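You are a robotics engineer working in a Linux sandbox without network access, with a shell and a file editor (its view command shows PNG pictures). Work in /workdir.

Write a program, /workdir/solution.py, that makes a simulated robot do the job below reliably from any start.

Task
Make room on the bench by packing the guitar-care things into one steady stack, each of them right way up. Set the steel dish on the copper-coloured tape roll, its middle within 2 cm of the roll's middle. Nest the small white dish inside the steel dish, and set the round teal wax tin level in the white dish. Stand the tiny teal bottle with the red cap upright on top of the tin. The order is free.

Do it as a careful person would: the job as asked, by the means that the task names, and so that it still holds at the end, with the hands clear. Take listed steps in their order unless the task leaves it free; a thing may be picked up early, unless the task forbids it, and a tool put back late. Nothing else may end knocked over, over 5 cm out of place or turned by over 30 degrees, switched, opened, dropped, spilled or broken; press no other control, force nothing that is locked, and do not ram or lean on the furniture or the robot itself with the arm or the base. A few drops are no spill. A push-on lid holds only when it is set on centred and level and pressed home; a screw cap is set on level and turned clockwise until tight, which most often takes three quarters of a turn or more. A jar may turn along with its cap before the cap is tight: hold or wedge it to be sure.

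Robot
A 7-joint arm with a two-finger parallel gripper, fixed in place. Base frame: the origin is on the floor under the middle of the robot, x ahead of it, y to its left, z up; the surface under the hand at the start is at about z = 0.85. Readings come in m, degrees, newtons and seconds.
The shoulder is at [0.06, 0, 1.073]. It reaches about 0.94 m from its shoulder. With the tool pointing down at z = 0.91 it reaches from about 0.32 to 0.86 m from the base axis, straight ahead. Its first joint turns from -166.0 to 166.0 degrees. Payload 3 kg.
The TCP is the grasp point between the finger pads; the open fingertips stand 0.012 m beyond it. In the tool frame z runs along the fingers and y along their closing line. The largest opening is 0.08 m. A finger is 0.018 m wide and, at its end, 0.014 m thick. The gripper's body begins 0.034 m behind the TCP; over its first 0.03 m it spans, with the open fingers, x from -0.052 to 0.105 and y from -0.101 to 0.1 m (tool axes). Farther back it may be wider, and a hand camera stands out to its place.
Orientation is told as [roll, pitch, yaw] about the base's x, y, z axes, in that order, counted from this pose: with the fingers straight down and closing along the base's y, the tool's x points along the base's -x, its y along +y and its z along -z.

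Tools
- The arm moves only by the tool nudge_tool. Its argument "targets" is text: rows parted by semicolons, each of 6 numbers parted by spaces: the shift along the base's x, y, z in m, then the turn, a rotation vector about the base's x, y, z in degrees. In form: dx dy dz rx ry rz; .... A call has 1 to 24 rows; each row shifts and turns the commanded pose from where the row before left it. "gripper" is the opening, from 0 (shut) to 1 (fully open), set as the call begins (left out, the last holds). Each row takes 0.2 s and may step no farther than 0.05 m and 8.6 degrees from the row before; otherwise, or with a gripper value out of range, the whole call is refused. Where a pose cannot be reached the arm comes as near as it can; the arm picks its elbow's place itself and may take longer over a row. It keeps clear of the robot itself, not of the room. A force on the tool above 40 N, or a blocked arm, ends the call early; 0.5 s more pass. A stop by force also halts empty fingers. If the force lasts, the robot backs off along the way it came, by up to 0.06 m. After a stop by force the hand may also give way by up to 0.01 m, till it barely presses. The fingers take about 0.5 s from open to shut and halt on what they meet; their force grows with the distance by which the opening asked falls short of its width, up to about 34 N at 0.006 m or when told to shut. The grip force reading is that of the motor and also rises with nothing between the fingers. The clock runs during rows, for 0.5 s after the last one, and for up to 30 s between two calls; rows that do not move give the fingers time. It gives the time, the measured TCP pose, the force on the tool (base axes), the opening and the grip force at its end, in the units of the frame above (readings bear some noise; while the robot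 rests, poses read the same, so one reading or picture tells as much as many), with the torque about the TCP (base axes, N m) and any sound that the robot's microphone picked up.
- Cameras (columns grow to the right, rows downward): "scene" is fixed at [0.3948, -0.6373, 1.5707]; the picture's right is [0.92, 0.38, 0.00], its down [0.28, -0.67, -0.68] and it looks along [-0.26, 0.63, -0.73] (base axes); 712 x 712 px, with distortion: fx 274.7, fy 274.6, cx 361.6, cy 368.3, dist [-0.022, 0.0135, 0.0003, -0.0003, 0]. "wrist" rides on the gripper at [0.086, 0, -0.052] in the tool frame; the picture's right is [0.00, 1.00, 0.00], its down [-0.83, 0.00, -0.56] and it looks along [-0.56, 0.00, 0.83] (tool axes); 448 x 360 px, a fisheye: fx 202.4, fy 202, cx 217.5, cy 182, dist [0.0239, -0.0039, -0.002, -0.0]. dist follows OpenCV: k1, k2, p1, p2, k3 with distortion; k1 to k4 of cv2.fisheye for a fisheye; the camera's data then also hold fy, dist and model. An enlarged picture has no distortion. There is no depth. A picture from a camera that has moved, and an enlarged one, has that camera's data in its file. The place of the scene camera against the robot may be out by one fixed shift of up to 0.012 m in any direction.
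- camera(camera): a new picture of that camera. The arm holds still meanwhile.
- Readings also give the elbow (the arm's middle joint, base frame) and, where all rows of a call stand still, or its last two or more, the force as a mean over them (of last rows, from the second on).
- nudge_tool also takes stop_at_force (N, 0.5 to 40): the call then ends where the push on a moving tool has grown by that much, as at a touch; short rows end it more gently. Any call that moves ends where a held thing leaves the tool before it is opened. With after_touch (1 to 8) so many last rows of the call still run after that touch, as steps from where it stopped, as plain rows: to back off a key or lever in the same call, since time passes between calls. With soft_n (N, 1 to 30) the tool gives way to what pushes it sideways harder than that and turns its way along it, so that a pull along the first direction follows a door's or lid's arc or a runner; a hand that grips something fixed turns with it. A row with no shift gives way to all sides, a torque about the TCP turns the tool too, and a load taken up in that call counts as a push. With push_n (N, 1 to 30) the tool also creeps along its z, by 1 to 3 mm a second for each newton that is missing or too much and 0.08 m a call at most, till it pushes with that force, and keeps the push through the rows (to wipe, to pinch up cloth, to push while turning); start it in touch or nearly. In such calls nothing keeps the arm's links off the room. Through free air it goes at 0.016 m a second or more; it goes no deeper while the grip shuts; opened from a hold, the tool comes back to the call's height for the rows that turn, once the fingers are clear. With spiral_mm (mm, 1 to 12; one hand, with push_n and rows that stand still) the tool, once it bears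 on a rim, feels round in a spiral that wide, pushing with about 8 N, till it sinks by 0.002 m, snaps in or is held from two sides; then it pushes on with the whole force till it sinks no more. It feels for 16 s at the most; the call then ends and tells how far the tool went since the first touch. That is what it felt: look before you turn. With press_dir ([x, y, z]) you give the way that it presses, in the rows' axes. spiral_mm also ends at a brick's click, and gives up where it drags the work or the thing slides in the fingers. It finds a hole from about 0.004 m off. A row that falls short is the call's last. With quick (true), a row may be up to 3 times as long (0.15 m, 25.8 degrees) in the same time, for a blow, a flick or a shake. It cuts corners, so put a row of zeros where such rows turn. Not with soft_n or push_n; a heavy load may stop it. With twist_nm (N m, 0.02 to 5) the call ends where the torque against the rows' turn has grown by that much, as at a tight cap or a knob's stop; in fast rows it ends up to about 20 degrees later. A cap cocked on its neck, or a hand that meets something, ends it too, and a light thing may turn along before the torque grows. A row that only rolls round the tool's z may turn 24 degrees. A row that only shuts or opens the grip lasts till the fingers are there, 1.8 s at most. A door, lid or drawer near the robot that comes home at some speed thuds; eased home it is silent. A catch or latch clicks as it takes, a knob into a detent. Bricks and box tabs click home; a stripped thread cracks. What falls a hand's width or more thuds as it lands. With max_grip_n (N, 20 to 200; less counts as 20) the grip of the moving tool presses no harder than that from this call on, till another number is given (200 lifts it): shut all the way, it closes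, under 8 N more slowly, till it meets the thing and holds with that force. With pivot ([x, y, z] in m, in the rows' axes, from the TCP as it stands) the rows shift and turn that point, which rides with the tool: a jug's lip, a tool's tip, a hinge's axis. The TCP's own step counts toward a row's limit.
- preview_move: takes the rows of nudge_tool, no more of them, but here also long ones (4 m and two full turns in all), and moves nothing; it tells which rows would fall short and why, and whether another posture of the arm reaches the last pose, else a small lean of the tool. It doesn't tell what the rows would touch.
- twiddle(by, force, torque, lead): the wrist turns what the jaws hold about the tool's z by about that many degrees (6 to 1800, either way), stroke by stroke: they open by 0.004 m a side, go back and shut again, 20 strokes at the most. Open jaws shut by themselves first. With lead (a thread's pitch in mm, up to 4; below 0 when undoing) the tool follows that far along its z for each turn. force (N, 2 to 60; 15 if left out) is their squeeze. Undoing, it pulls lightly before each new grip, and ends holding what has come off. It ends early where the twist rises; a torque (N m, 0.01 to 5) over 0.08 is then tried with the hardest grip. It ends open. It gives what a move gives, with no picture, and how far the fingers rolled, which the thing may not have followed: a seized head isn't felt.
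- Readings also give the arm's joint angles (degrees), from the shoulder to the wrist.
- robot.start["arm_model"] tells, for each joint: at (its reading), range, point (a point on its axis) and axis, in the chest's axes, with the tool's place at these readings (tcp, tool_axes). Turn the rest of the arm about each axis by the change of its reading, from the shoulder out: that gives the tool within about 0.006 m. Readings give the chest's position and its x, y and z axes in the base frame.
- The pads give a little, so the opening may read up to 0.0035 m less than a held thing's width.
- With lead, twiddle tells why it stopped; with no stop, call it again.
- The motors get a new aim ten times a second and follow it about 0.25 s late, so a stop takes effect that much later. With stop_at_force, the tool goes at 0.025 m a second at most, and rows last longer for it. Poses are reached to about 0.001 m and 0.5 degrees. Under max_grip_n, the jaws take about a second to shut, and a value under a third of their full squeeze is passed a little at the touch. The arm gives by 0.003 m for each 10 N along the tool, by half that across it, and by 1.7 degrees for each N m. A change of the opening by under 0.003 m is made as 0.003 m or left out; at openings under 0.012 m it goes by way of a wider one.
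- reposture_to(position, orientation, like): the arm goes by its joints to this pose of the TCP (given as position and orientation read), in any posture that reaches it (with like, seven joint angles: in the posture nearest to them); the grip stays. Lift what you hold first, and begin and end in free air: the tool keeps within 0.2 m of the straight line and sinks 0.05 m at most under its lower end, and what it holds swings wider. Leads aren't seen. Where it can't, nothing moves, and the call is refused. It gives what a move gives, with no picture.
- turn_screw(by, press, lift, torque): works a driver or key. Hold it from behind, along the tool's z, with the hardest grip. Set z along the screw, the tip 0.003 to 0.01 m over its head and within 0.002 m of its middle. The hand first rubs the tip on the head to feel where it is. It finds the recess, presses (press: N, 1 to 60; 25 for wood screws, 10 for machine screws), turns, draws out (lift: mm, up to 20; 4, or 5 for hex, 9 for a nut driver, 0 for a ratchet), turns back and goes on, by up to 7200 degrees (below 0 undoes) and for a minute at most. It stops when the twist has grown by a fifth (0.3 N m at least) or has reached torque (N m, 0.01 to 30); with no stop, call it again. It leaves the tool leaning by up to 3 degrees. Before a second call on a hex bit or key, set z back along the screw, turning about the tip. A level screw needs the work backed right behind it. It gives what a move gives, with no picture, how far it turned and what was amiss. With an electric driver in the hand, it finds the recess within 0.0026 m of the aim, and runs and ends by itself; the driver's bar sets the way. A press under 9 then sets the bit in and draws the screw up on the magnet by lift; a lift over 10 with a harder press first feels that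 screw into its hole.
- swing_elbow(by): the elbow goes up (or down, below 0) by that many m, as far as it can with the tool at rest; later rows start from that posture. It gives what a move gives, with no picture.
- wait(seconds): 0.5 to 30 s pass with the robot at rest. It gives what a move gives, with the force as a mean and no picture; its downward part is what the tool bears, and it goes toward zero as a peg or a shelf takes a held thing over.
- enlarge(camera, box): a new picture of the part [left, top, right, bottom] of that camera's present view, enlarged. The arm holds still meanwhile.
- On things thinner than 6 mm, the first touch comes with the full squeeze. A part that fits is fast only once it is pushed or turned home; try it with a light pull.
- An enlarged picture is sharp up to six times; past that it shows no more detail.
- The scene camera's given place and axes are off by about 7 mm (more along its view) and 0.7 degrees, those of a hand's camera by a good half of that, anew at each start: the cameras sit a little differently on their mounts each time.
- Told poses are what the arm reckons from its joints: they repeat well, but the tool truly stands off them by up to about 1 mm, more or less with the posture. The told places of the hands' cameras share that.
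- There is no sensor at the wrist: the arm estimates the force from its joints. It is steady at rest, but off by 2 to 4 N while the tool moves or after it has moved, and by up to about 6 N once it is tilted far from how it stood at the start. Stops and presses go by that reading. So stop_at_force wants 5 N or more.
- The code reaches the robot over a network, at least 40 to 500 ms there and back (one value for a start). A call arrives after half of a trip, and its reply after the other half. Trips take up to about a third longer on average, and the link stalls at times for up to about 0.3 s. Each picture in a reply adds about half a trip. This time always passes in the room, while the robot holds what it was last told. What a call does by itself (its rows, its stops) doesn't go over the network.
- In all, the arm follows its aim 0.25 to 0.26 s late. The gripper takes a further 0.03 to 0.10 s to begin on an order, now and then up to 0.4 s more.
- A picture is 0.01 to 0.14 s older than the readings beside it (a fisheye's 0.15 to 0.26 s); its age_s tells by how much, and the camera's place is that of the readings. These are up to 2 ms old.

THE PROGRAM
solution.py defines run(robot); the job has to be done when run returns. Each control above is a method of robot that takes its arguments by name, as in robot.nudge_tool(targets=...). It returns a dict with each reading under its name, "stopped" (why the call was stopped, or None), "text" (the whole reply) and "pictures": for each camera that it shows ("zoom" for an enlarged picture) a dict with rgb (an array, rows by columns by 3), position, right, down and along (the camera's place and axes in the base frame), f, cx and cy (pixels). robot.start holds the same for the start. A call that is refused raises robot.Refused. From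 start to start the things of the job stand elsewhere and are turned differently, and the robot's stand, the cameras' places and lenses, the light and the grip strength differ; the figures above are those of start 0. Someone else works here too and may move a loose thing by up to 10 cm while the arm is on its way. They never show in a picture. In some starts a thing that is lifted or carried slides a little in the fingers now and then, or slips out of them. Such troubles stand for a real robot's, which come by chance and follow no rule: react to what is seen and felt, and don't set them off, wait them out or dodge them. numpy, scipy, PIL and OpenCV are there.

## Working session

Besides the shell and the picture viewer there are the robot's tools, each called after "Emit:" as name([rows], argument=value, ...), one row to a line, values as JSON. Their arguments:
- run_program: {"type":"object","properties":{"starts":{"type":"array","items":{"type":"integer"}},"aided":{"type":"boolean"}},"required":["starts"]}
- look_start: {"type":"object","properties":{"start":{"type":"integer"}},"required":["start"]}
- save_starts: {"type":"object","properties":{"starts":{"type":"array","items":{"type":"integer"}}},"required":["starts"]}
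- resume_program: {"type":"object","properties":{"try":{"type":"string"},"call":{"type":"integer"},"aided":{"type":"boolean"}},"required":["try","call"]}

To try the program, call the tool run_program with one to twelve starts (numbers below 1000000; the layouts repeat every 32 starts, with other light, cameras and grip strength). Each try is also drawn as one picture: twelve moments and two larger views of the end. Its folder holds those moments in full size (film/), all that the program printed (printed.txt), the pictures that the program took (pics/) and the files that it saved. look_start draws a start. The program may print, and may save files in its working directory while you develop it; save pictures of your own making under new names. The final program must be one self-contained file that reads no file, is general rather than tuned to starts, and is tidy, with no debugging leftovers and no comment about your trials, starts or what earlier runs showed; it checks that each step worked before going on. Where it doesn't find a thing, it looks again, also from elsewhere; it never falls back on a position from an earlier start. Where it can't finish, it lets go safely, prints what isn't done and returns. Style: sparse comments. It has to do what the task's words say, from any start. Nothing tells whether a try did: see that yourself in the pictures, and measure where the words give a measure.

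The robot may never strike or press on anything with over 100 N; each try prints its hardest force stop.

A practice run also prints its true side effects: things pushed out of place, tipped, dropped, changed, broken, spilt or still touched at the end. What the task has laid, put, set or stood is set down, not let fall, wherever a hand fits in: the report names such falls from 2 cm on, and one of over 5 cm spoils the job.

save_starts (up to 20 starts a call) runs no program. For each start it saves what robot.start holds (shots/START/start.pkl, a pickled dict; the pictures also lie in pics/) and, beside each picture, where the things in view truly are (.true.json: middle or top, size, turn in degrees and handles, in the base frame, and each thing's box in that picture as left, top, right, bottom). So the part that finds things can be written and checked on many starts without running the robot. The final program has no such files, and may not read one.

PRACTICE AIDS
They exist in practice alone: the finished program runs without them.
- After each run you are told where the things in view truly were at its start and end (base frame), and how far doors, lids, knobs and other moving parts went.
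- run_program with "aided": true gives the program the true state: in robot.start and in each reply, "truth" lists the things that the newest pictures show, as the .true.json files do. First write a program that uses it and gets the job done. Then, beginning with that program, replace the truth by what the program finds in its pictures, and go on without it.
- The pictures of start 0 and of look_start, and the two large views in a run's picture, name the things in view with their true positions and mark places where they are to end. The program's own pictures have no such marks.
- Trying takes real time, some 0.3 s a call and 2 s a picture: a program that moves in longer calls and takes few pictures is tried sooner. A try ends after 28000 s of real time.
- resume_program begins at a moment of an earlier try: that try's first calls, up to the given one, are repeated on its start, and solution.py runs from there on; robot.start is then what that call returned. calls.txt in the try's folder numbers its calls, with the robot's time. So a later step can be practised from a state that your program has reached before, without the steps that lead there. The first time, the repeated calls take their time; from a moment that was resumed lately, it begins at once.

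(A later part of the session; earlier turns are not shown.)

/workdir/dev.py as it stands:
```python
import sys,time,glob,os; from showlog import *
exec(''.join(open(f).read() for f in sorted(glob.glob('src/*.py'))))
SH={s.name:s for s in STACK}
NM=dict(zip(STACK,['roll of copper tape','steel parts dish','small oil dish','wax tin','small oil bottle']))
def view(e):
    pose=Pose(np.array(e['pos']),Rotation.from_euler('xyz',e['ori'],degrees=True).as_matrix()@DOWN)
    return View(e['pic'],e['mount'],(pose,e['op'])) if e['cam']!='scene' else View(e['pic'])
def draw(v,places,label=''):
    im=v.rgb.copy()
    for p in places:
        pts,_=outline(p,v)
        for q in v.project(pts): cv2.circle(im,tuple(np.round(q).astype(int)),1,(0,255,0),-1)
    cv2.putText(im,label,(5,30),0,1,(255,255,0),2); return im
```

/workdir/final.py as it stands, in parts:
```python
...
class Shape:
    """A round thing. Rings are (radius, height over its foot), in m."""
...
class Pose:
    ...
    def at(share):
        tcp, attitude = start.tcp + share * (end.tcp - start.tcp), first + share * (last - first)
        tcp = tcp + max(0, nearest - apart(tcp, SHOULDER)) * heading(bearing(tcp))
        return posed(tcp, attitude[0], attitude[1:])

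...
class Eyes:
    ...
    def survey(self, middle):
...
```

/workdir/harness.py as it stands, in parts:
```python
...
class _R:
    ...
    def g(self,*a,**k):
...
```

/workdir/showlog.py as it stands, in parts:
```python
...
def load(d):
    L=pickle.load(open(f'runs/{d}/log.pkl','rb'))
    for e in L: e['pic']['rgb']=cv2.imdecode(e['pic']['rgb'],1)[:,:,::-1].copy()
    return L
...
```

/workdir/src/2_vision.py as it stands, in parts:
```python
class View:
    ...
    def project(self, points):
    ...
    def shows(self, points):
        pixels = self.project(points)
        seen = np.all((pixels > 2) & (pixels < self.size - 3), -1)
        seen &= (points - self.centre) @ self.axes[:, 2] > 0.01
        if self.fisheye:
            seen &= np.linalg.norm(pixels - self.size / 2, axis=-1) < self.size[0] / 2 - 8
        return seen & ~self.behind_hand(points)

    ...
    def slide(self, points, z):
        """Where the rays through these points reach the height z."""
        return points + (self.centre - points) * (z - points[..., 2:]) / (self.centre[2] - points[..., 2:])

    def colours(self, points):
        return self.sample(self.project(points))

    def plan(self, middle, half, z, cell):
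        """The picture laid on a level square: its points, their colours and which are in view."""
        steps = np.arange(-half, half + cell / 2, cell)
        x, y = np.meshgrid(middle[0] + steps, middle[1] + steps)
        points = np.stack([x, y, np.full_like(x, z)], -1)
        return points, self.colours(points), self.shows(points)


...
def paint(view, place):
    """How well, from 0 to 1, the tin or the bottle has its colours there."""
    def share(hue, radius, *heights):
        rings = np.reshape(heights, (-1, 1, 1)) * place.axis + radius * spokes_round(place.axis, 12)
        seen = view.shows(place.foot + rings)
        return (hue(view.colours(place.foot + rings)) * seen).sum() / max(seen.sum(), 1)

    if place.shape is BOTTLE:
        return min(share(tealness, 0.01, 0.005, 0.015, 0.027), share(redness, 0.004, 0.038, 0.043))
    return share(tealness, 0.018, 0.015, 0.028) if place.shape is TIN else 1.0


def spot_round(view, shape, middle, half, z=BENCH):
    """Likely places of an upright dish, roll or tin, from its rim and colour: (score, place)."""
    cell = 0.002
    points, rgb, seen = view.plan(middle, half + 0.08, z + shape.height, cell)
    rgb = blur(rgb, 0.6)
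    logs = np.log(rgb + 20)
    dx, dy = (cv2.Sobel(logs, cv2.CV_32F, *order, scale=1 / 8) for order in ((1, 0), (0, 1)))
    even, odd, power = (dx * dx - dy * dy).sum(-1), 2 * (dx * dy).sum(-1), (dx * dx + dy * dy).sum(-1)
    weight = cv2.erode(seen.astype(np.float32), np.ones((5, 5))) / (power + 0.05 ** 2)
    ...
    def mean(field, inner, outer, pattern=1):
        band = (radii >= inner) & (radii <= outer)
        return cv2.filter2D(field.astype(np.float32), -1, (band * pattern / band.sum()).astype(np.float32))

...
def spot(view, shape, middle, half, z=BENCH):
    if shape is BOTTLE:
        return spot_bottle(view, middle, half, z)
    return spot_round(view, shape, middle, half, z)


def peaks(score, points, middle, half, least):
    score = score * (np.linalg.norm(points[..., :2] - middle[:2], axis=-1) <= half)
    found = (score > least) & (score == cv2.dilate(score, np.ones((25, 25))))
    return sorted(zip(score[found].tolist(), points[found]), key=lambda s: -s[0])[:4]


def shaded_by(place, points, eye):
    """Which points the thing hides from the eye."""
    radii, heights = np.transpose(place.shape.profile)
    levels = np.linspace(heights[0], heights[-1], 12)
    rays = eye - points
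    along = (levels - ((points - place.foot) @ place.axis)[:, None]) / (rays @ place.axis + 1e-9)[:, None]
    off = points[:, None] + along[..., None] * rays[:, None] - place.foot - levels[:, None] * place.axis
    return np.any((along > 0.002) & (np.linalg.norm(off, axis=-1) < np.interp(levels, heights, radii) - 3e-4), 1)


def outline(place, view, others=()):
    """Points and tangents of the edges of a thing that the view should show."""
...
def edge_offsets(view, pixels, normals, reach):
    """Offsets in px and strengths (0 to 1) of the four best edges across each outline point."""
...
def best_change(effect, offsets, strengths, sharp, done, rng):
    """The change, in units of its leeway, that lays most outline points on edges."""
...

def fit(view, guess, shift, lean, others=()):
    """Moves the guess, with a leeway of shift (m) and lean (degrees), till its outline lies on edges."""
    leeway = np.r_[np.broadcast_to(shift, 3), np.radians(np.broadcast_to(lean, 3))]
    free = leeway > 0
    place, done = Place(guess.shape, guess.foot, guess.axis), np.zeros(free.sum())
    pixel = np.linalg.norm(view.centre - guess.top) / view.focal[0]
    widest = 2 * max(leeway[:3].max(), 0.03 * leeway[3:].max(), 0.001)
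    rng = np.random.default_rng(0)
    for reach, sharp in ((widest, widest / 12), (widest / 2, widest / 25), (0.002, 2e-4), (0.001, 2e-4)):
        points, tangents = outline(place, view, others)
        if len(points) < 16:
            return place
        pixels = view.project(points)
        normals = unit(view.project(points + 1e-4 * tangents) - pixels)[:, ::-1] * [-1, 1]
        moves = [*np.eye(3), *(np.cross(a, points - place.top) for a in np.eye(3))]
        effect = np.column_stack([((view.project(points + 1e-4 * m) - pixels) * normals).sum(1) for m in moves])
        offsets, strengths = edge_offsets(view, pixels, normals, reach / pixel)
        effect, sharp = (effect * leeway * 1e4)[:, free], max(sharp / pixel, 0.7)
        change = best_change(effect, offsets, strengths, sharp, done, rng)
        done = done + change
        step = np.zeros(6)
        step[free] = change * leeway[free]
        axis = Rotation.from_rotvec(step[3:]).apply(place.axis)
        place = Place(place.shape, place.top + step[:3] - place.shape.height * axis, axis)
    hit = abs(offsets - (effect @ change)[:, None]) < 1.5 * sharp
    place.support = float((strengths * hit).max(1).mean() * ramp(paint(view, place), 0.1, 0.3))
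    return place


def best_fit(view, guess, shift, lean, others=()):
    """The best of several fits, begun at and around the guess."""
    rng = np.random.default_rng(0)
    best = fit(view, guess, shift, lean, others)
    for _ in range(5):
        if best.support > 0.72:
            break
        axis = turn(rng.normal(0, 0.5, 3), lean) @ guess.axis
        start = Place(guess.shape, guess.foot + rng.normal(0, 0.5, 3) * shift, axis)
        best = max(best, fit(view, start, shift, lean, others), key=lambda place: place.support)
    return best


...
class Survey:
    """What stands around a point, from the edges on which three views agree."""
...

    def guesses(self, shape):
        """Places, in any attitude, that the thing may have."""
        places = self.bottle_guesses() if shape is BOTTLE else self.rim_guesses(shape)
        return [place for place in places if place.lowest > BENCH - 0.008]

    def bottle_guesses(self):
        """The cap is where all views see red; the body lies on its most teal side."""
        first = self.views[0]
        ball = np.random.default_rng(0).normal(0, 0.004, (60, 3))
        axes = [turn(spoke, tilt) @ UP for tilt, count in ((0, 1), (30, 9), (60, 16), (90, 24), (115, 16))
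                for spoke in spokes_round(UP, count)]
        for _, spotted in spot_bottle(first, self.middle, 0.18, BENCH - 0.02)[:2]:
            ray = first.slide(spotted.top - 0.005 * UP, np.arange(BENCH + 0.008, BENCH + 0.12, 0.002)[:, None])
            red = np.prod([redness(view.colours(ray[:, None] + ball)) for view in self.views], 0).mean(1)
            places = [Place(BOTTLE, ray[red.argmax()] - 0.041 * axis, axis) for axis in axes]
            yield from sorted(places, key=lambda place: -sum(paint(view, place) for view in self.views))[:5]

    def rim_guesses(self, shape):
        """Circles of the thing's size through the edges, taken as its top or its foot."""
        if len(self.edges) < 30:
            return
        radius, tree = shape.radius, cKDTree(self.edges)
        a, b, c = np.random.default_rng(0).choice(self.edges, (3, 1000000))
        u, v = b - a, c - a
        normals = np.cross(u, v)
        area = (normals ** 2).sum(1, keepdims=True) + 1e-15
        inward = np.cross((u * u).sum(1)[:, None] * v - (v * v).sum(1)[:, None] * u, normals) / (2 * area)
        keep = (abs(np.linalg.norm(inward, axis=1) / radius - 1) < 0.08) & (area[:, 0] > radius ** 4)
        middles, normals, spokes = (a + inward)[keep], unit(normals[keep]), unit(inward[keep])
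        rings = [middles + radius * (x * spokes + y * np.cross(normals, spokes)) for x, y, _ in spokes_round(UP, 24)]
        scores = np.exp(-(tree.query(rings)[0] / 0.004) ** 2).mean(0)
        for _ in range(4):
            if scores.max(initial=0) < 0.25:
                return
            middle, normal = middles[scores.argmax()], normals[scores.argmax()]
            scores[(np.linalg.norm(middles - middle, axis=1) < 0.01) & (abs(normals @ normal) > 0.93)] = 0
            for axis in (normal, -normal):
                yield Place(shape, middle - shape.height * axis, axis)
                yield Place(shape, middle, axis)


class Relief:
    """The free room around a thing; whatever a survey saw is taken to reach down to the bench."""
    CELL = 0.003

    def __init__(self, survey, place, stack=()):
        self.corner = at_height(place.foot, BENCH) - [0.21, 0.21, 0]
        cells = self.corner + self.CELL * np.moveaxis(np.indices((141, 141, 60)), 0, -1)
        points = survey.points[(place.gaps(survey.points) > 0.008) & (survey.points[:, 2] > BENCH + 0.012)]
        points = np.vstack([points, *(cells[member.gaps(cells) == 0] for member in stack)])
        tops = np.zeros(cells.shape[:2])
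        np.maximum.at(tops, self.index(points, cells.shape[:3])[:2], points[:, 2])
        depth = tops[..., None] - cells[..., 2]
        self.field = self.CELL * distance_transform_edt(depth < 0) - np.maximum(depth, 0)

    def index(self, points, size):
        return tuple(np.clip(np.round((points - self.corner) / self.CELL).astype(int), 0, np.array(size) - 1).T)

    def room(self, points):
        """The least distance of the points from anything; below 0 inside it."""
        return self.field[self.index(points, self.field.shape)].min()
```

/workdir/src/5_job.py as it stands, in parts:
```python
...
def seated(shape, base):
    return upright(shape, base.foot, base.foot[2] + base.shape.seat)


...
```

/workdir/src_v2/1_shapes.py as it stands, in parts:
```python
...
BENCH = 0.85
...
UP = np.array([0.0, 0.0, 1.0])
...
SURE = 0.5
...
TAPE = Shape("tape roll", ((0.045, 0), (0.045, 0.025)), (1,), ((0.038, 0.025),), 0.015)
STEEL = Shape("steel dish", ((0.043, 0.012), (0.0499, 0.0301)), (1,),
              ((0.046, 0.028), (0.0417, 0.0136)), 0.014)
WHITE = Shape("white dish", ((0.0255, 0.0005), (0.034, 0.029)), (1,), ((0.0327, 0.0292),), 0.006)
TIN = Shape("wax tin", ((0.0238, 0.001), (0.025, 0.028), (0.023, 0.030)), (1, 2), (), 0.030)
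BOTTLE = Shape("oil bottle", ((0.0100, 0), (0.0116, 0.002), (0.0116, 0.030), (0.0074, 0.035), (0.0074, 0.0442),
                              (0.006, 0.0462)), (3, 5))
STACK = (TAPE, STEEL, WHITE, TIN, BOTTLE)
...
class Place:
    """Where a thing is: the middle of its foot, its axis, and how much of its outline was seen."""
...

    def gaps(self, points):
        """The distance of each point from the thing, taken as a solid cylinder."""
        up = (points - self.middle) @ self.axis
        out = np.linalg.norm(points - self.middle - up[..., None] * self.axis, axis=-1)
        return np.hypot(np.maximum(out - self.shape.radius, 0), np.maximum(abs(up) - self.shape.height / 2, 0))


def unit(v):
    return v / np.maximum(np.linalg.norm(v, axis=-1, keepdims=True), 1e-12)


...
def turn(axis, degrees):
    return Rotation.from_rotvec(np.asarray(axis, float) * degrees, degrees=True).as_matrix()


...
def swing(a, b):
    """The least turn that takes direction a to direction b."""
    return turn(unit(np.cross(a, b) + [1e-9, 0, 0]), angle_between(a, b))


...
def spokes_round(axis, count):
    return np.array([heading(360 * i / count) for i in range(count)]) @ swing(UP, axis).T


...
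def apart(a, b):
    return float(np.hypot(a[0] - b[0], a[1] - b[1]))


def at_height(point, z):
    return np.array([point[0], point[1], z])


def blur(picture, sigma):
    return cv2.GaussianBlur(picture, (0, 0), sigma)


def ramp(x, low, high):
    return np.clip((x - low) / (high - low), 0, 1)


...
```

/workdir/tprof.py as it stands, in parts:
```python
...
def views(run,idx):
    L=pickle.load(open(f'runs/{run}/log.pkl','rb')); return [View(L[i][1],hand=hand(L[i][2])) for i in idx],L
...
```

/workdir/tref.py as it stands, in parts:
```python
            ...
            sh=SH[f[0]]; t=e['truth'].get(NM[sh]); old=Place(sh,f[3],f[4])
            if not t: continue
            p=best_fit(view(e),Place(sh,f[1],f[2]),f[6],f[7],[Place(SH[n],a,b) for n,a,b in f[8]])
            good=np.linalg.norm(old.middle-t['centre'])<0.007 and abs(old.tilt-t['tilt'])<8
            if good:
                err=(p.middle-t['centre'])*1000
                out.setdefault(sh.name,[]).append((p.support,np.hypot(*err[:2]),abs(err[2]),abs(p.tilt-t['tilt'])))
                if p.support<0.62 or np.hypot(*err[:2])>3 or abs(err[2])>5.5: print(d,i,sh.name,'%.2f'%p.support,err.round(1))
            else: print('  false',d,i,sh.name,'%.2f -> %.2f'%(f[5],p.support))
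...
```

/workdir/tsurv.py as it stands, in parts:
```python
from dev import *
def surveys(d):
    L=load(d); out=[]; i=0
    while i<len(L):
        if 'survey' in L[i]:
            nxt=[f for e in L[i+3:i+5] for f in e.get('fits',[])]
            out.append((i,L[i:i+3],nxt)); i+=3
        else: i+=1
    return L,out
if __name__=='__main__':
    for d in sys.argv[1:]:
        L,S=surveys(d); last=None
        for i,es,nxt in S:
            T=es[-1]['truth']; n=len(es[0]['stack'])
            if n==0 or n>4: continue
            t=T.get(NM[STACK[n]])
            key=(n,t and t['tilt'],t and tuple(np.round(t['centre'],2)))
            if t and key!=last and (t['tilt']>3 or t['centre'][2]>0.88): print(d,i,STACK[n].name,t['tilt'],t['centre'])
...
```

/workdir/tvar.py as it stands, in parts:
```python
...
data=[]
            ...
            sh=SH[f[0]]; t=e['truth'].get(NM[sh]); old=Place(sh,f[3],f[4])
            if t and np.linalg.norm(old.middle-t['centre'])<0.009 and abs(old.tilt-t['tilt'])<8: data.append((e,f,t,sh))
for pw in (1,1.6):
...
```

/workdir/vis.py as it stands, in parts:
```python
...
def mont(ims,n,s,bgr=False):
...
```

View /workdir/v/m.png

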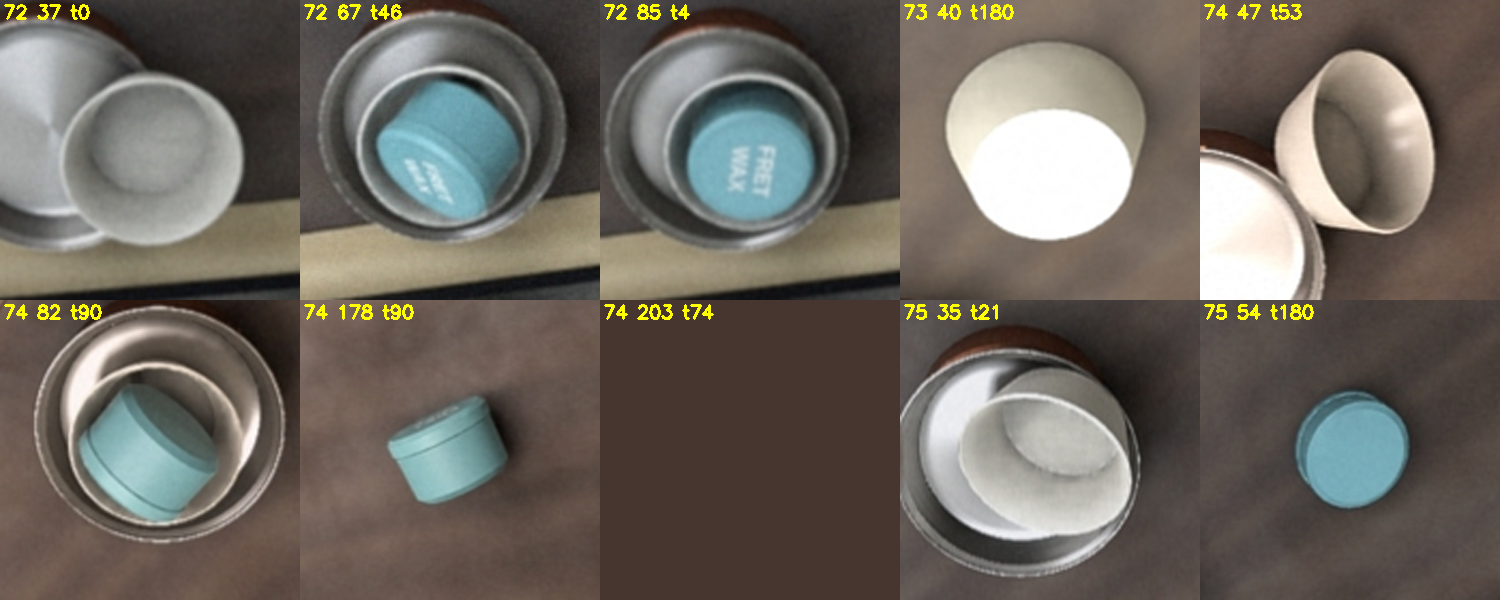

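```bash
cd /workdir; python3 - <<'E'
p='/workdir/src/2_vision.py'; s=open(p).read()
a=s.index('def fit(view, guess'); b=s.index('def best_fit(')
s=s[:a]+'''def evidence(view, place, others, reach):
    """How moving and turning the thing would shift its outline, and the edges near that outline."""
    points, tangents = outline(place, view, others)
    if len(points) < 16:
        return None
    pixels = view.project(points)
    normals = unit(view.project(points + 1e-4 * tangents) - pixels)[:, ::-1] * [-1, 1]
    moves = [*np.eye(3), *(np.cross(a, points - place.top) for a in np.eye(3))]
    effect = np.column_stack([((view.project(points + 1e-4 * m) - pixels) * normals).sum(1) for m in moves])
    return effect * 1e4, *edge_offsets(view, pixels, normals, reach)


def fit(views, guess, shift, lean, others=()):
    """Moves the guess, with a leeway of shift (m) and lean (degrees), till its outline lies on edges."""
    leeway = np.r_[np.broadcast_to(shift, 3), np.radians(np.broadcast_to(lean, 3))]
    place, done = Place(guess.shape, guess.foot, guess.axis), np.zeros(6)
    pixel = np.linalg.norm(views[0].centre - guess.top) / views[0].focal[0]
    widest = 2 * max(leeway[:3].max(), 0.03 * leeway[3:].max(), 0.001)
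    rng = np.random.default_rng(0)
    for reach, sharp in ((widest, widest / 12), (widest / 2, widest / 25), (0.002, 2e-4), (0.001, 2e-4)):
        parts = [evidence(view, place, others, reach / pixel) for view in views]
        if not all(parts):
            return place
        effect, offsets, strengths = (np.vstack(part) for part in zip(*parts))
        effect, sharp = effect * leeway, max(sharp / pixel, 0.7)
        change = best_change(effect, offsets, strengths, sharp, done, rng)
        done, step = done + change, change * leeway
        axis = Rotation.from_rotvec(step[3:]).apply(place.axis)
        place = Place(place.shape, place.top + step[:3] - place.shape.height * axis, axis)
    hit = abs(offsets - (effect @ change)[:, None]) < 1.5 * sharp
    place.support = float((strengths * hit).max(1).mean() * ramp(paint(views[0], place), 0.1, 0.3))
    return place


'''+s[b:]
s=s.replace("best = fit(view, guess, shift, lean, others)","best = fit([view], guess, shift, lean, others)").replace("max(best, fit(view, start","max(best, fit([view], start")
s=s.replace("""    return share(tealness, 0.018, 0.015, 0.028) if place.shape is TIN else 1.0
""","""    return share(tealness, 0.022, 0.003, 0.015, 0.028) if place.shape is TIN else 1.0


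def lettering(view, place):
    \"\"\"How unevenly the tin's face toward the camera is coloured; None if it is seen too slantwise.\"\"\"
    facing = unit(view.centre - place.middle) @ place.axis
    spots = (place.top if facing > 0 else place.foot) + np.arange(1, 15)[:, None, None] * 0.001 * spokes_round(place.axis, 48)
    reds = np.log(view.colours(spots)[..., 0] + 30)[view.shows(spots)]
    return np.percentile(reds, 95) - np.percentile(reds, 35) if abs(facing) > 0.3 and reds.size > 300 else None
""")
a=s.index('    def guesses(self, shape)'); b=s.index('    def rim_guesses(')
s=s[:a]+'''    def guesses(self, shape):
        """Places, in any attitude, that the thing may have."""
        if shape is BOTTLE:
            return self.colour_guesses(shape, redness, 0.041, 0.004)
        return self.colour_guesses(shape, tealness, 0.015, 0.012) if shape is TIN else self.rim_guesses(shape)

    def colour_guesses(self, shape, hue, height, size):
        """The point at that height on the thing's axis is where all views see the hue; the axis suits its paint."""
        first = self.views[0]
        points, rgb, seen = first.plan(self.middle, 0.18, BENCH + 0.025, 0.0015)
        patches = blur(hue(rgb) * seen, size / 0.0015) - blur(hue(rgb) * seen, 4 * size / 0.0015)
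        ball = np.random.default_rng(0).normal(0, size, (200, 3))
        axes = [turn(spoke, tilt) @ UP for tilt in range(0, 181, 20)
                for spoke in spokes_round(UP, 1 + int(20 * np.sin(np.radians(tilt))))]
        for _, point in peaks(patches, points, self.middle, 0.18, 0.1)[:2]:
            ray = first.slide(point, np.arange(BENCH + 0.008, BENCH + 0.12, 0.002)[:, None])
            hues = [hue(view.colours(ray[:, None] + ball)) for view in self.views]
            anchor = ray[(np.prod(hues, 0) - np.std(hues, 0)).mean(1).argmax()]
            places = [Place(shape, anchor - height * axis, axis) for axis in axes]
            yield from sorted(places, key=lambda place: -sum(paint(view, place) for view in self.views))[:12]

'''+s[b:]
open(p,'w').write(s)
p='/workdir/src/1_shapes.py'; s=open(p).read()
s=s.replace("((0.043, 0.012), (0.0499, 0.0301)), (1,),","((0.043, 0.012), (0.0499, 0.0301)), (0, 1),")
s=s.replace("((0.0255, 0.0005), (0.034, 0.029)), (1,),","((0.0255, 0.0005), (0.034, 0.029)), (0, 1),")
s=s.replace("(0.023, 0.030)), (1, 2), (), 0.030)","(0.023, 0.030)), (0, 1, 2), (), 0.030)")
open(p,'w').write(s)
E
cat > tfall.py <<'E'
from tsurv import *
import pickle
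def cases():
    if os.path.exists('cases.pkl') and 'new' not in sys.argv: return pickle.load(open('cases.pkl','rb'))
    out=[]
    for d in sorted(os.listdir('runs')):
        if d<'014' or not os.path.exists(f'runs/{d}/log.pkl'): continue
        L,S=surveys(d); last=None
        for i,es,nxt in S:
            T=es[-1]['truth']; n=len(es[0]['stack'])
            if n==0 or n>4: continue
            t=T.get(NM[STACK[n]]); key=(n,t and t['tilt']//5,t and tuple(np.round(t['centre'],2)))
            if t and key!=last and (t['tilt']>3 or t['centre'][2]>0.879) and 0.8<t['centre'][2]<1 and apart(t['centre'],es[0]['survey'])<0.2: out.append((d,i,n,es,t))
            last=key
    pickle.dump(out,open('cases.pkl','wb')); return out
if __name__=='__main__':
  ims=[]
  for d,i,n,es,t in cases():
    sh=STACK[n]; t0=time.time(); S=Survey([view(e) for e in es],es[0]['survey']); stack=[Place(SH[a],b,UP) for a,b in es[0]['stack']]
    G=[g for g in S.guesses(sh) if g.lowest>BENCH-0.012]
    P=sorted([fit(S.views,g,0.004,10,stack) for g in G],key=lambda p:-p.support)
    print(d,i,sh.name,'true',t['tilt'],len(G),'%.0fs'%(time.time()-t0),' | '.join('%.2f t%.0f e%.0f'%(p.support,p.tilt,1000*np.linalg.norm(p.middle-t['centre']))+(' L%.2f'%(lettering(S.views[0],p) or -1) if sh is TIN else '') for p in P[:4]))
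E
python3 tfall.py new
```

```text
014_start25 48 oil bottle true 90 11 7s 0.91 t91 e1 | 0.91 t91 e1 | 0.90 t91 e1 | 0.90 t91 e1
015_start71 65 oil bottle true 90 5 5s 0.93 t89 e2 | 0.93 t88 e2 | 0.93 t88 e2 | 0.93 t88 e2
016_start72 20 steel dish true 0 14 8s 0.77 t1 e1 | 0.77 t1 e1 | 0.77 t1 e1 | 0.76 t1 e1
016_start72 37 white dish true 0 10 6s 0.72 t3 e4 | 0.66 t6 e2 | 0.55 t156 e21 | 0.54 t176 e25
016_start72 48 white dish true 0 10 7s 0.78 t3 e1 | 0.62 t156 e18 | 0.59 t176 e29 | 0.54 t16 e14
016_start72 67 wax tin true 46 12 4s 0.75 t140 e2 L0.20 | 0.62 t164 e21 L0.31 | 0.61 t107 e19 L0.08 | 0.59 t34 e22 L0.26
016_start72 85 wax tin true 4 12 6s 0.95 t178 e5 L0.26 | 0.95 t178 e5 L0.26 | 0.94 t178 e5 L0.26 | 0.76 t6 e2 L0.25
016_start72 94 wax tin true 4 12 6s 0.89 t179 e3 L0.27 | 0.87 t179 e3 L0.27 | 0.76 t153 e11 L0.27 | 0.75 t177 e2 L0.26
016_start72 142 oil bottle true 90 11 8s 0.98 t88 e1 | 0.98 t89 e1 | 0.98 t88 e1 | 0.98 t87 e1
016_start72 153 oil bottle true 90 9 8s 0.92 t91 e1 | 0.92 t91 e1 | 0.92 t91 e1 | 0.92 t91 e1
016_start73 19 steel dish true 18 0 2s 
016_start73 40 white dish true 180 8 6s 0.91 t178 e3 | 0.51 t35 e8 | 0.48 t158 e11 | 0.48 t31 e8
016_start74 20 steel dish true 0 16 10s 0.91 t1 e1 | 0.91 t1 e1 | 0.90 t1 e2 | 0.90 t1 e2
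016_start74 36 white dish true 0 16 8s 0.72 t0 e1 | 0.70 t0 e1 | 0.58 t152 e11 | 0.52 t150 e65
016_start74 47 white dish true 53 14 7s 0.83 t54 e2 | 0.83 t54 e2 | 0.83 t54 e2 | 0.54 t32 e18
016_start74 82 wax tin true 90 12 4s 0.89 t93 e2 L0.07 | 0.89 t93 e2 L0.07 | 0.89 t93 e2 L0.07 | 0.89 t93 e2 L0.07
016_start74 134 wax tin true 90 12 6s 0.88 t93 e1 L0.05 | 0.88 t93 e1 L0.05 | 0.88 t93 e1 L0.05 | 0.88 t93 e1 L0.05
016_start74 169 wax tin true 90 12 7s 0.84 t93 e1 L0.07 | 0.84 t93 e1 L0.07 | 0.84 t93 e1 L0.07 | 0.66 t152 e4 L0.09
016_start74 178 wax tin true 90 12 7s 0.76 t91 e2 L-1.00 | 0.75 t91 e3 L-1.00 | 0.75 t91 e2 L-1.00 | 0.75 t91 e3 L-1.00
016_start75 20 steel dish true 0 16 10s 0.90 t1 e2 | 0.90 t0 e2 | 0.90 t1 e2 | 0.90 t1 e2
016_start75 35 white dish true 21 16 8s 0.77 t21 e2 | 0.68 t17 e45 | 0.56 t169 e17 | 0.55 t3 e3
016_start75 54 wax tin true 180 2 3s 0.69 t3 e2 L0.01 | 0.16 t13 e197 L0.57
```

```bash
cd /workdir; python3 - <<'E'
from dev import *
L=load('016_start74'); ims=[]
for i in range(178,200):
    e=L[i]
    for f in e.get('fits',[]):
        if f[0]=='wax tin' and f[5]>0.6 and len(ims)<4:
            v=view(e); p=fit([v],Place(TIN,f[3],f[4]),0.002,3); im=draw(v,[p],'%d %.2f'%(i,p.support))
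            pts=p.foot+0.0205*p.axis+0.025*spokes_round(p.axis,40)
            for q in v.project(pts): cv2.circle(im,tuple(np.round(q).astype(int)),1,(255,0,0),-1)
            ims.append(im)
cv2.imwrite('v/m.png',mont(ims,4,420))
E
```

```text
(no output)
```

View /workdir/v/m.png

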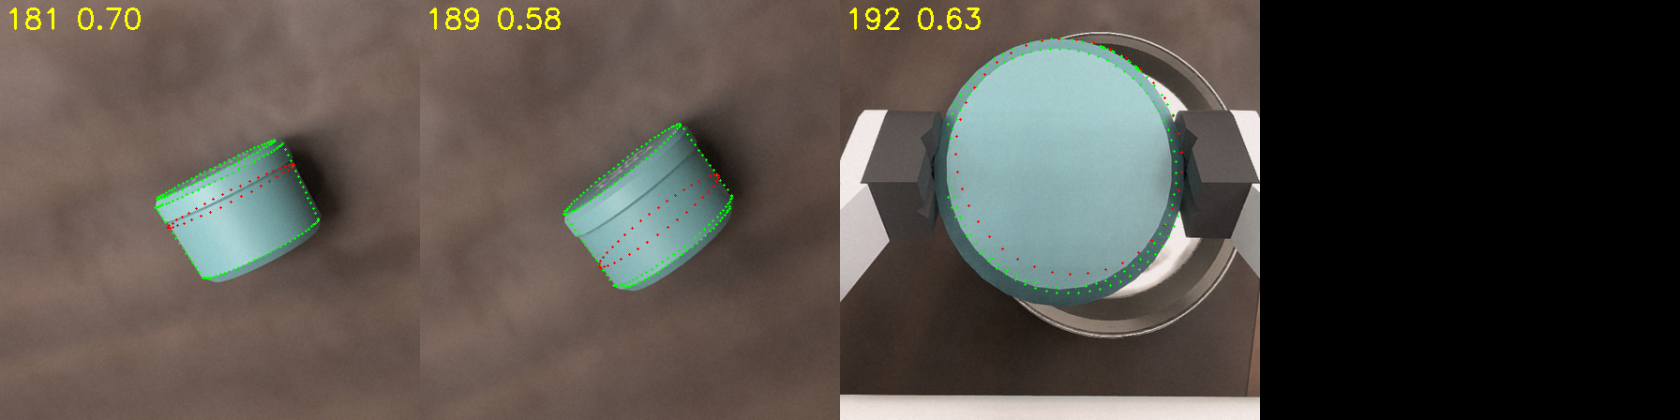

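```bash
cd /workdir; cat > ttin.py <<'E'
import dev
from dev import *
L=load('016_start74'); data=[]
for i,flip in ((181,0),(189,1),(192,1)):
    e=L[i]; f=[f for f in e['fits'] if f[0]=='wax tin'][0]; p=Place(TIN,f[3],f[4])
    data.append((view(e),p.top if flip else p.foot,-p.axis if flip else p.axis,np.array(e['truth']['wax tin']['centre'])))
for d in ('015_start64','015_start69','015_start70'):
    for e in load(d):
        for f in e.get('fits',[]):
            if f[0]=='wax tin' and not f[8] and f[5]>0.7 and f[3][2]>0.89: data.append((view(e),f[3],f[4],np.array(e['truth']['wax tin']['centre'])))
print(len(data))
def shape(x): r0,rb,hc,hs,rl,ht,rt=np.array(x)/1000; return Shape('t',((r0,0),(rb,hc),(rb,hs-0.0008),(rl,hs),(rl,ht),(rt,0.03)),(0,1,3,4,5))
def score(x,show=False):
    sh=shape(x); tot=0; ims=[]
    for v,foot,axis,c in data:
        p=fit([v],Place(sh,foot,axis),0.002,3); eff,o,s=evidence(v,p,(),2)
        tot+=(s*np.exp(-0.5*(o/0.9)**2)).max(1).mean()
        if show: ims.append(draw(v,[p],'%.2f'%p.support)); print(((p.middle-c)*1000).round(1))
    if show: cv2.imwrite('v/m.png',mont(ims[:4],4,420))
    return tot/len(data)
x=np.array([22,24,2,21,25,28,23.]); best=score(x); print(best)
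for step in (0.6,0.3):
  for _ in range(2):
    for k in (0,1,2,3,5,6):
        for s in (step,-step):
            y=x.copy(); y[k]+=s; sc=score(y)
            if sc>best: best,x=sc,y
    print(x,best)
score(x,True)
E
python3 ttin.py
```

```text
6
0.5677119267316802
[22.6 24.6  1.4 21.6 25.  28.  23. ] 0.6159132751866895
[22.  24.6  1.4 22.2 25.  28.  23. ] 0.7045669093417816
[22.  24.6  1.4 22.5 25.  27.7 23.3] 0.7327494202523818
[22.  24.6  1.1 22.5 25.  27.7 23.3] 0.7419215832231422
[ 3.4 -1.4 -8.3]
[ 2.  -0.5 -7.7]
[ 0.8 -0.1 -4.1]
[0.6 2.5 0.4]
[2.2 1.5 0.2]
[2.5 1.5 1. ]
```

View /workdir/v/m.png

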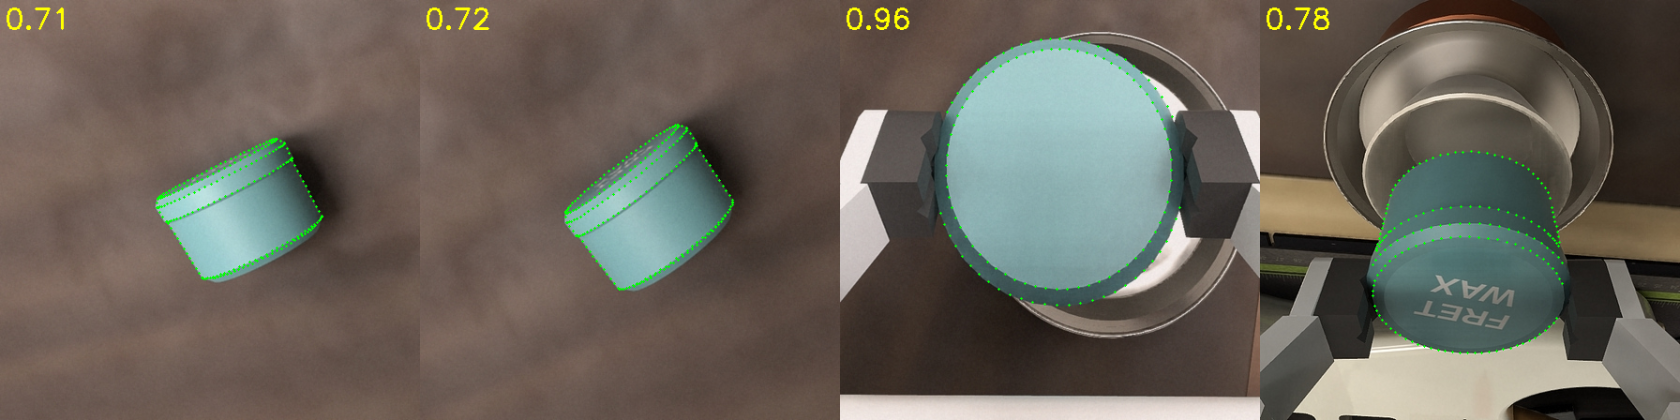

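```bash
cd /workdir; python3 - <<'E'
s=open('ttin.py').read()
s=s[:s.index('x=np.array([22,24')]
s=s.replace("p=fit([v],Place(sh,foot,axis),0.002,3)","p=fit([v],Place(sh,c-0.015*axis,axis),(0.002,0.002,0.0005),3)").replace("hs-0.0008","hs-0.0001")
s+='''
for x in ([22,24,2,22,25,28,23],[21.5,24,2,22,25,28,23],[22,24,2,22.5,25,28,23],[21.7,24.2,2,22,25,28,23],[22,24,2.5,22,25,28,23],[22,24.3,2,22,25,28,23.3],[21.5,24,2.5,22.5,25,28,23]): print(x,score(x))
score([22,24,2,22,25,28,23],True)
'''
exec(s)
E
```

```text
6
[22, 24, 2, 22, 25, 28, 23] 0.6100897200150736
[21.5, 24, 2, 22, 25, 28, 23] 0.6430293061041301
[22, 24, 2, 22.5, 25, 28, 23] 0.6101688147483789
[21.7, 24.2, 2, 22, 25, 28, 23] 0.6489009959893791
[22, 24, 2.5, 22, 25, 28, 23] 0.5558542454711338
[22, 24.3, 2, 22, 25, 28, 23.3] 0.5792020945928331
[21.5, 24, 2.5, 22.5, 25, 28, 23] 0.5968267015196274
[0.5 0.4 0.3]
[-0.1  0.2  0.8]
[ 1.5 -0.9 -0.2]
[-0.7  0.9  1.7]
[ 1.4 -0.1  1.4]
[ 0.8 -0.4  1.6]
```

View /workdir/v/m.png

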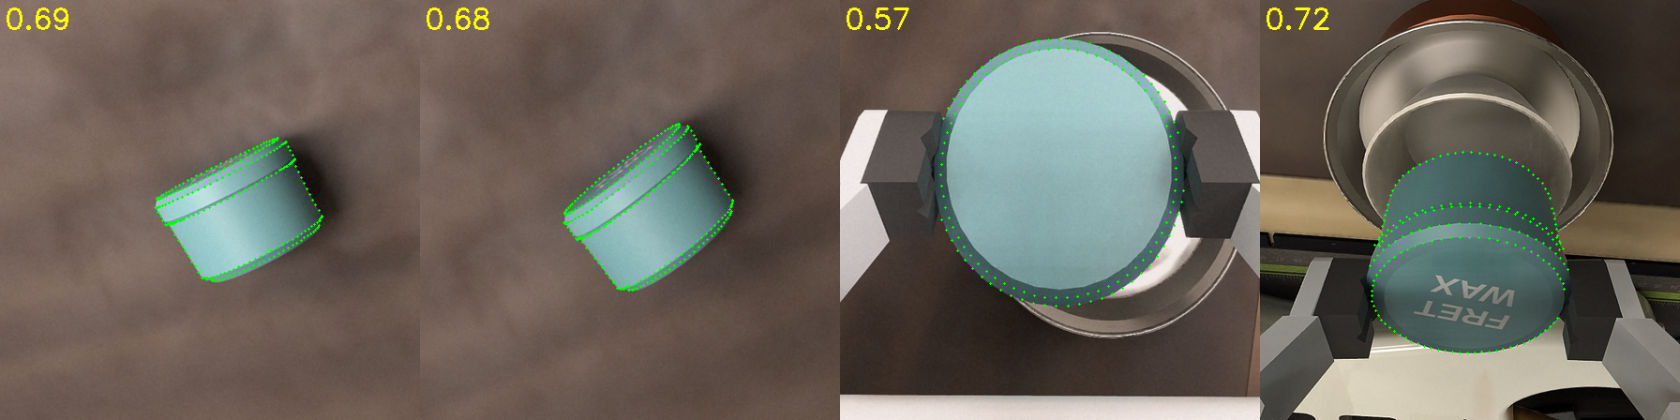

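```bash
cd /workdir; python3 - <<'E'
p='/workdir/src/1_shapes.py'; s=open(p).read()
a=s.index('TIN = Shape'); b=s.index('BOTTLE = Shape')
s=s[:a]+'''TIN = Shape("wax tin", ((0.0214, 0), (0.024, 0.002), (0.024, 0.0217), (0.025, 0.0222), (0.025, 0.028),
                        (0.023, 0.030)), (0, 1, 3, 4, 5), (), 0.030)
'''+s[b:]
open(p,'w').write(s)
p='/workdir/src/2_vision.py'; s=open(p).read()
s=s.replace("levels = np.linspace(heights[0], heights[-1], 12)","levels = np.union1d(heights, np.linspace(heights[0], heights[-1], 12))")
open(p,'w').write(s)
s=open('tref.py').read()
s=s.replace("err=(p.middle-t['centre'])*1000","err=(p.middle-t['centre'])*1000*e['mount'].any()").replace("old.middle-t['centre'])<0.007","old.middle-t['centre'])<0.009").replace("if not t: continue","if not t or (len(sys.argv)>3 and sys.argv[3] not in sh.name): continue").replace("abs(p.tilt-t['tilt'])))","abs(p.tilt-t['tilt'])))\n                if sh is TIN and (lettering(view(e),p) or 1)<0.25: print(d,i,'letter %.2f'%lettering(view(e),p),[o[0] for o in f[8]])")
open('tref.py','w').write(s)
E
python3 tref.py 014 016 tin; python3 tfall.py | grep tin
```

```text
015_start65 38 wax tin 0.60 [1.4 0.3 1.4]
015_start65 47 letter 0.15 ['oil bottle']
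015_start66 31 letter 0.23 []
015_start66 59 letter 0.13 ['oil bottle']
015_start67 38 wax tin 0.60 [0.9 1.1 0.8]
015_start67 47 wax tin 0.59 [0.3 0.7 0.2]
015_start68 54 letter 0.21 ['oil bottle']
015_start69 35 letter 0.18 ['tape roll', 'steel dish', 'white dish']
015_start69 47 letter 0.19 ['oil bottle']
015_start70 37 letter 0.19 []
015_start70 38 letter 0.18 []
015_start70 47 letter 0.07 ['oil bottle']
015_start71 54 wax tin 0.61 [1.6 1.2 0.2]
wax tin 70 sup min 0.59 med 0.73 xy med 1.1 max 2.1 z med 0.6 max 3.3 tilt med 0.6 max 2.3
016_start72 67 wax tin true 46 12 5s 0.68 t46 e1 L0.20 | 0.64 t137 e1 L0.20 | 0.55 t102 e25 L0.07 | 0.54 t102 e25 L0.07
016_start72 85 wax tin true 4 12 10s 0.63 t15 e4 L0.24 | 0.60 t177 e5 L0.26 | 0.59 t177 e5 L0.26 | 0.58 t19 e13 L0.27
016_start72 94 wax tin true 4 12 7s 0.66 t13 e5 L0.26 | 0.60 t32 e9 L0.28 | 0.59 t10 e8 L0.27 | 0.58 t11 e9 L0.27
016_start74 82 wax tin true 90 12 7s 0.77 t89 e1 L0.07 | 0.76 t89 e1 L0.07 | 0.76 t89 e1 L0.07 | 0.75 t90 e2 L0.07
016_start74 134 wax tin true 90 12 9s 0.71 t90 e3 L-1.00 | 0.70 t90 e3 L-1.00 | 0.69 t90 e4 L-1.00 | 0.69 t90 e4 L-1.00
016_start74 169 wax tin true 90 12 10s 0.72 t89 e1 L0.07 | 0.72 t88 e1 L0.07 | 0.72 t89 e1 L0.07 | 0.72 t88 e1 L0.07
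016_start74 178 wax tin true 90 12 11s 0.73 t90 e1 L-1.00 | 0.73 t90 e1 L-1.00 | 0.73 t90 e1 L-1.00 | 0.73 t90 e1 L-1.00
016_start75 54 wax tin true 180 2 3s 0.50 t10 e2 L0.01 | 0.30 t27 e191 L0.22
```

```bash
cd /workdir; python3 - <<'E'
def edit(p,*pairs):
    s=open(p).read()
    for a,b in pairs:
        if isinstance(a,tuple):
            i=s.index(a[0]); j=s.index(a[1],i); s=s[:i]+b+s[j:]
        else:
            assert a in s,a
            s=s.replace(a,b)
    open(p,'w').write(s)
open('ed.py','w').write('''def edit(p,*pairs):
    p='/workdir/src/'+p if '/' not in p and p[0].isdigit() else p
    s=open(p).read()
    for a,b in pairs:
        if isinstance(a,tuple):
            i=s.index(a[0]); j=s.index(a[1],i) if a[1] else len(s); s=s[:i]+b+s[j:]
        else:
            assert a in s,a
            s=s.replace(a,b)
    open(p,'w').write(s)
''')
from ed import edit
edit('1_shapes.py',(('    def gaps(self','def unit('),'''    def gaps(self, points):
        """The distance of each point from the thing, taken as a solid cylinder; below 0 inside it."""
        along = (points - self.middle) @ self.axis
        out = np.linalg.norm(points - self.middle - along[..., None] * self.axis, axis=-1) - self.shape.radius
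        up = abs(along) - self.shape.height / 2
        return np.hypot(np.maximum(out, 0), np.maximum(up, 0)) + np.minimum(np.maximum(out, up), 0)


'''))
edit('2_vision.py',(('def lettering(','def spot_round'),'''def label(view, place):
    """From -1 to 1: whether the tin shows lettering on its top, or none on its foot."""
    facing = unit(view.centre - place.middle) @ place.axis
    if place.shape is not TIN or abs(facing) < 0.2:
        return 0.0
    grid = np.moveaxis(np.mgrid[-12:13, -12:13, :1], 0, -1)[:, :, 0] * 0.001 @ swing(UP, place.axis).T
    reds = np.log(view.colours((place.top if facing > 0 else place.foot) + grid)[..., 0] + 30)
    return np.sign(facing) * (2 * ramp(np.percentile(reds - blur(reds, 4), 92), 0.015, 0.045) - 1)


'''),
(('        first = self.views[0]\n        points, rgb, seen = first.plan(self.middle','    def rim_guesses'),'''        first = self.views[0]
        points, rgb, seen = first.plan(self.middle, 0.18, BENCH + 0.025, 0.0015)
        patches = blur(hue(rgb) * seen, size / 0.0015) - blur(hue(rgb) * seen, 4 * size / 0.0015)
        disc = np.random.default_rng(0).normal(0, 1.5 * size, (500, 3)) * [1, 1, 0]
        axes = [turn(spoke, tilt) @ UP for tilt in range(0, 181, 20)
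                for spoke in spokes_round(UP, 1 + int(20 * np.sin(np.radians(tilt))))]
        for _, point in peaks(patches, points, self.middle, 0.18, 0.1)[:2]:
            sheets = first.slide(point + disc, np.arange(BENCH + 0.008, BENCH + 0.12, 0.002)[:, None, None])
            level = np.std([hue(view.colours(sheets)) for view in self.views], 0).mean(1).argmin()
            places = [Place(shape, sheets[level].mean(0) - height * axis, axis) for axis in axes]
            yield from sorted(places, key=lambda place: -sum(paint(view, place) for view in self.views))[:12]

    def likeliest(self, shape, upright_guesses, stack):
        """The place that suits all views best; standing upright has the benefit of the doubt."""
        places = [fit(self.views, guess, 0.004, 3, stack) for guess in upright_guesses]
        places += [fit(self.views, guess, 0.004, 10, stack) for guess in self.guesses(shape)
                   if guess.lowest > BENCH - 0.02]

        def credit(place):
            return place.support + 0.08 * (place.tilt < 6) + 0.04 * sum(label(view, place) for view in self.views)

        return max((p for p in places if p.support > SURE and p.lowest > BENCH - 0.008), key=credit, default=None)

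'''),
(('class Relief:',None),'''class Relief:
    """The free room around some known things; whatever else a survey saw is taken to reach down to the bench."""
    CELL = 0.003
    SIZE = (141, 141, 60)

    def __init__(self, survey, *known):
        self.corner = at_height(known[0].foot, BENCH) - [0.21, 0.21, 0]
        points = survey.points[survey.points[:, 2] > BENCH + 0.012]
        points = points[np.all([place.gaps(points) > 0.008 for place in known], 0)]
        tops = np.zeros(self.SIZE[:2])
        np.maximum.at(tops, self.index(points)[:2], points[:, 2])
        depth = tops[..., None] - BENCH - self.CELL * np.arange(self.SIZE[2])
        depth[..., 0] = np.maximum(depth[..., 0], 0) if depth.max() < 0 else depth[..., 0]
        self.field = self.CELL * distance_transform_edt(depth < 0) - np.maximum(depth, 0)

    def index(self, points):
        cells = np.round((points - self.corner) / self.CELL).astype(int)
        return tuple(np.clip(cells, 0, np.array(self.SIZE) - 1).T)

    def room(self, points):
        """The least distance of the points from anything; below 0 inside it."""
        return self.field[self.index(points)].min()
'''),
("        depth[..., 0] = np.maximum(depth[..., 0], 0) if depth.max() < 0 else depth[..., 0]\n",""))
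s=open('tfall.py').read()
s=s[:s.index("    G=[g for")]+'''    import dev
    seat=seated(sh,stack[-1]); up=[g for _,g in spot(S.views[0],sh,S.middle,0.15)[:1]]
    p=S.likeliest(sh,[seat,*up],stack)
    print(d,i,sh.name,'true',t['tilt'],'%.0fs'%(time.time()-t0),p and '%.2f t%.0f e%.0f'%(p.support,p.tilt,1000*np.linalg.norm(p.middle-t['centre'])),p and [round(label(v,p),1) for v in S.views],p and p.axis.round(1))
'''
open('tfall.py','w').write(s)
s=open('tref.py').read()
s=s.replace("if sh is TIN and (lettering(view(e),p) or 1)<0.25: print(d,i,'letter %.2f'%lettering(view(e),p),","if sh is TIN and label(view(e),p)<1: print(d,i,'letter %.2f'%label(view(e),p),")
open('tref.py','w').write(s)
E
python3 tfall.py;  python3 tref.py 014 016 tin
```

```text
014_start25 48 oil bottle true 90 10s 0.91 t91 e1 [0.0, 0.0, 0.0] [-0.1 -1.  -0. ]
015_start71 65 oil bottle true 90 8s 0.93 t89 e2 [0.0, 0.0, 0.0] [0.3 1.  0. ]
016_start72 20 steel dish true 0 13s 0.77 t1 e1 [0.0, 0.0, 0.0] [-0. -0.  1.]
016_start72 37 white dish true 0 8s 0.72 t3 e4 [0.0, 0.0, 0.0] [0.  0.1 1. ]
016_start72 48 white dish true 0 7s 0.78 t3 e1 [0.0, 0.0, 0.0] [-0.  0.  1.]
016_start72 67 wax tin true 46 19s 0.69 t46 e1 [np.float64(1.0), np.float64(1.0), np.float64(1.0)] [ 0.4 -0.6  0.7]
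016_start72 85 wax tin true 4 19s 0.68 t13 e5 [np.float64(1.0), np.float64(1.0), np.float64(1.0)] [ 0.2 -0.   1. ]
016_start72 94 wax tin true 4 19s 0.61 t5 e1 [np.float64(1.0), np.float64(1.0), np.float64(1.0)] [0.1 0.  1. ]
016_start72 142 oil bottle true 90 11s 0.98 t88 e1 [0.0, 0.0, 0.0] [ 0.1 -1.   0. ]
016_start72 153 oil bottle true 90 13s 0.93 t91 e1 [0.0, 0.0, 0.0] [ 0. -1. -0.]
016_start73 19 steel dish true 18 4s 0.87 t18 e2 [0.0, 0.0, 0.0] [0.3 0.1 1. ]
016_start73 40 white dish true 180 8s 0.91 t178 e3 [0.0, 0.0, 0.0] [ 0.  0. -1.]
016_start74 20 steel dish true 0 12s 0.91 t1 e1 [0.0, 0.0, 0.0] [-0. -0.  1.]
016_start74 36 white dish true 0 9s 0.72 t0 e1 [0.0, 0.0, 0.0] [ 0. -0.  1.]
016_start74 47 white dish true 53 10s 0.83 t54 e2 [0.0, 0.0, 0.0] [-0.4  0.7  0.6]
016_start74 82 wax tin true 90 11s 0.75 t89 e1 [np.float64(1.0), np.float64(0.9), np.float64(1.0)] [ 0.7 -0.7  0. ]
016_start74 134 wax tin true 90 11s 0.70 t90 e4 [np.float64(1.0), np.float64(1.0), 0.0] [ 0.7 -0.7 -0. ]
016_start74 169 wax tin true 90 12s 0.71 t88 e1 [np.float64(0.9), np.float64(1.0), np.float64(1.0)] [ 0.7 -0.7  0. ]
016_start74 178 wax tin true 90 14s 0.73 t90 e1 [0.0, 0.0, 0.0] [-0.6 -0.8 -0. ]
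016_start75 20 steel dish true 0 14s 0.90 t1 e2 [0.0, 0.0, 0.0] [ 0. -0.  1.]
016_start75 35 white dish true 21 10s 0.77 t21 e2 [0.0, 0.0, 0.0] [ 0.3 -0.2  0.9]
016_start75 54 wax tin true 180 21s 0.77 t180 e1 [np.float64(1.0), np.float64(1.0), np.float64(1.0)] [-0. -0. -1.]
015_start65 38 wax tin 0.60 [1.4 0.3 1.4]
015_start67 38 wax tin 0.60 [0.9 1.1 0.8]
015_start67 47 wax tin 0.59 [0.3 0.7 0.2]
015_start71 54 wax tin 0.61 [1.6 1.2 0.2]
wax tin 70 sup min 0.59 med 0.73 xy med 1.1 max 2.1 z med 0.6 max 3.3 tilt med 0.6 max 2.3
```

```bash
cd /workdir; python3 - <<'E'
from dev import *
def raw(view, place):
    facing = unit(view.centre - place.middle) @ place.axis
    grid = np.moveaxis(np.mgrid[-12:13, -12:13, :1], 0, -1)[:, :, 0] * 0.001 @ swing(UP, place.axis).T
    reds = np.log(view.colours((place.top if facing > 0 else place.foot) + grid)[..., 0] + 30)
    return np.percentile(reds - blur(reds, 4), 92)
for d in sorted(os.listdir('runs')):
    if d<'008' or not os.path.exists(f'runs/{d}/log.pkl'): continue
    out=[]
    for e in load(d):
        for f in e.get('fits',[]):
            t=e.get('truth',{}).get('wax tin')
            if f[0]=='wax tin' and t and f[5]>0.5 and np.linalg.norm(f[3]+0.015*f[4]-t['centre'])<0.006 and t['tilt'] in (0,1,2,3,180) and 'bottle' not in str(f[8:]): out.append(raw(view(e),Place(TIN,f[3],f[4])))
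    if out: print(d,np.round(sorted(out)[:3],3),end='; ')
E
```

```text
010_start20 [0.328 0.33  0.331]; 010_start25 [0.271 0.284 0.308]; 011_start1 [0.292 0.294 0.296]; 011_start10 [0.234 0.27  0.312]; 011_start15 [0.288 0.291 0.294]; 011_start29 [0.307 0.321 0.348]; 011_start31 [0.284 0.301 0.335]; 011_start9 [0.301 0.348 0.352]; 014_start25 [0.287 0.294 0.308]; 014_start29 [0.314 0.333 0.348]; 015_start64 [0.277 0.283 0.347]; 015_start65 [0.183 0.194 0.277]; 015_start66 [0.133 0.252 0.252]; 015_start67 [0.252 0.252 0.266]; 015_start68 [0.317 0.358 0.361]; 015_start69 [0.12  0.232 0.249]; 015_start70 [0.113 0.121 0.213]; 015_start71 [0.284 0.297 0.326]; 016_start72 [0.27  0.293 0.322]; 016_start74 [0.286 0.329 0.358]; 016_start75 [0.007 0.009 0.314]; 
```

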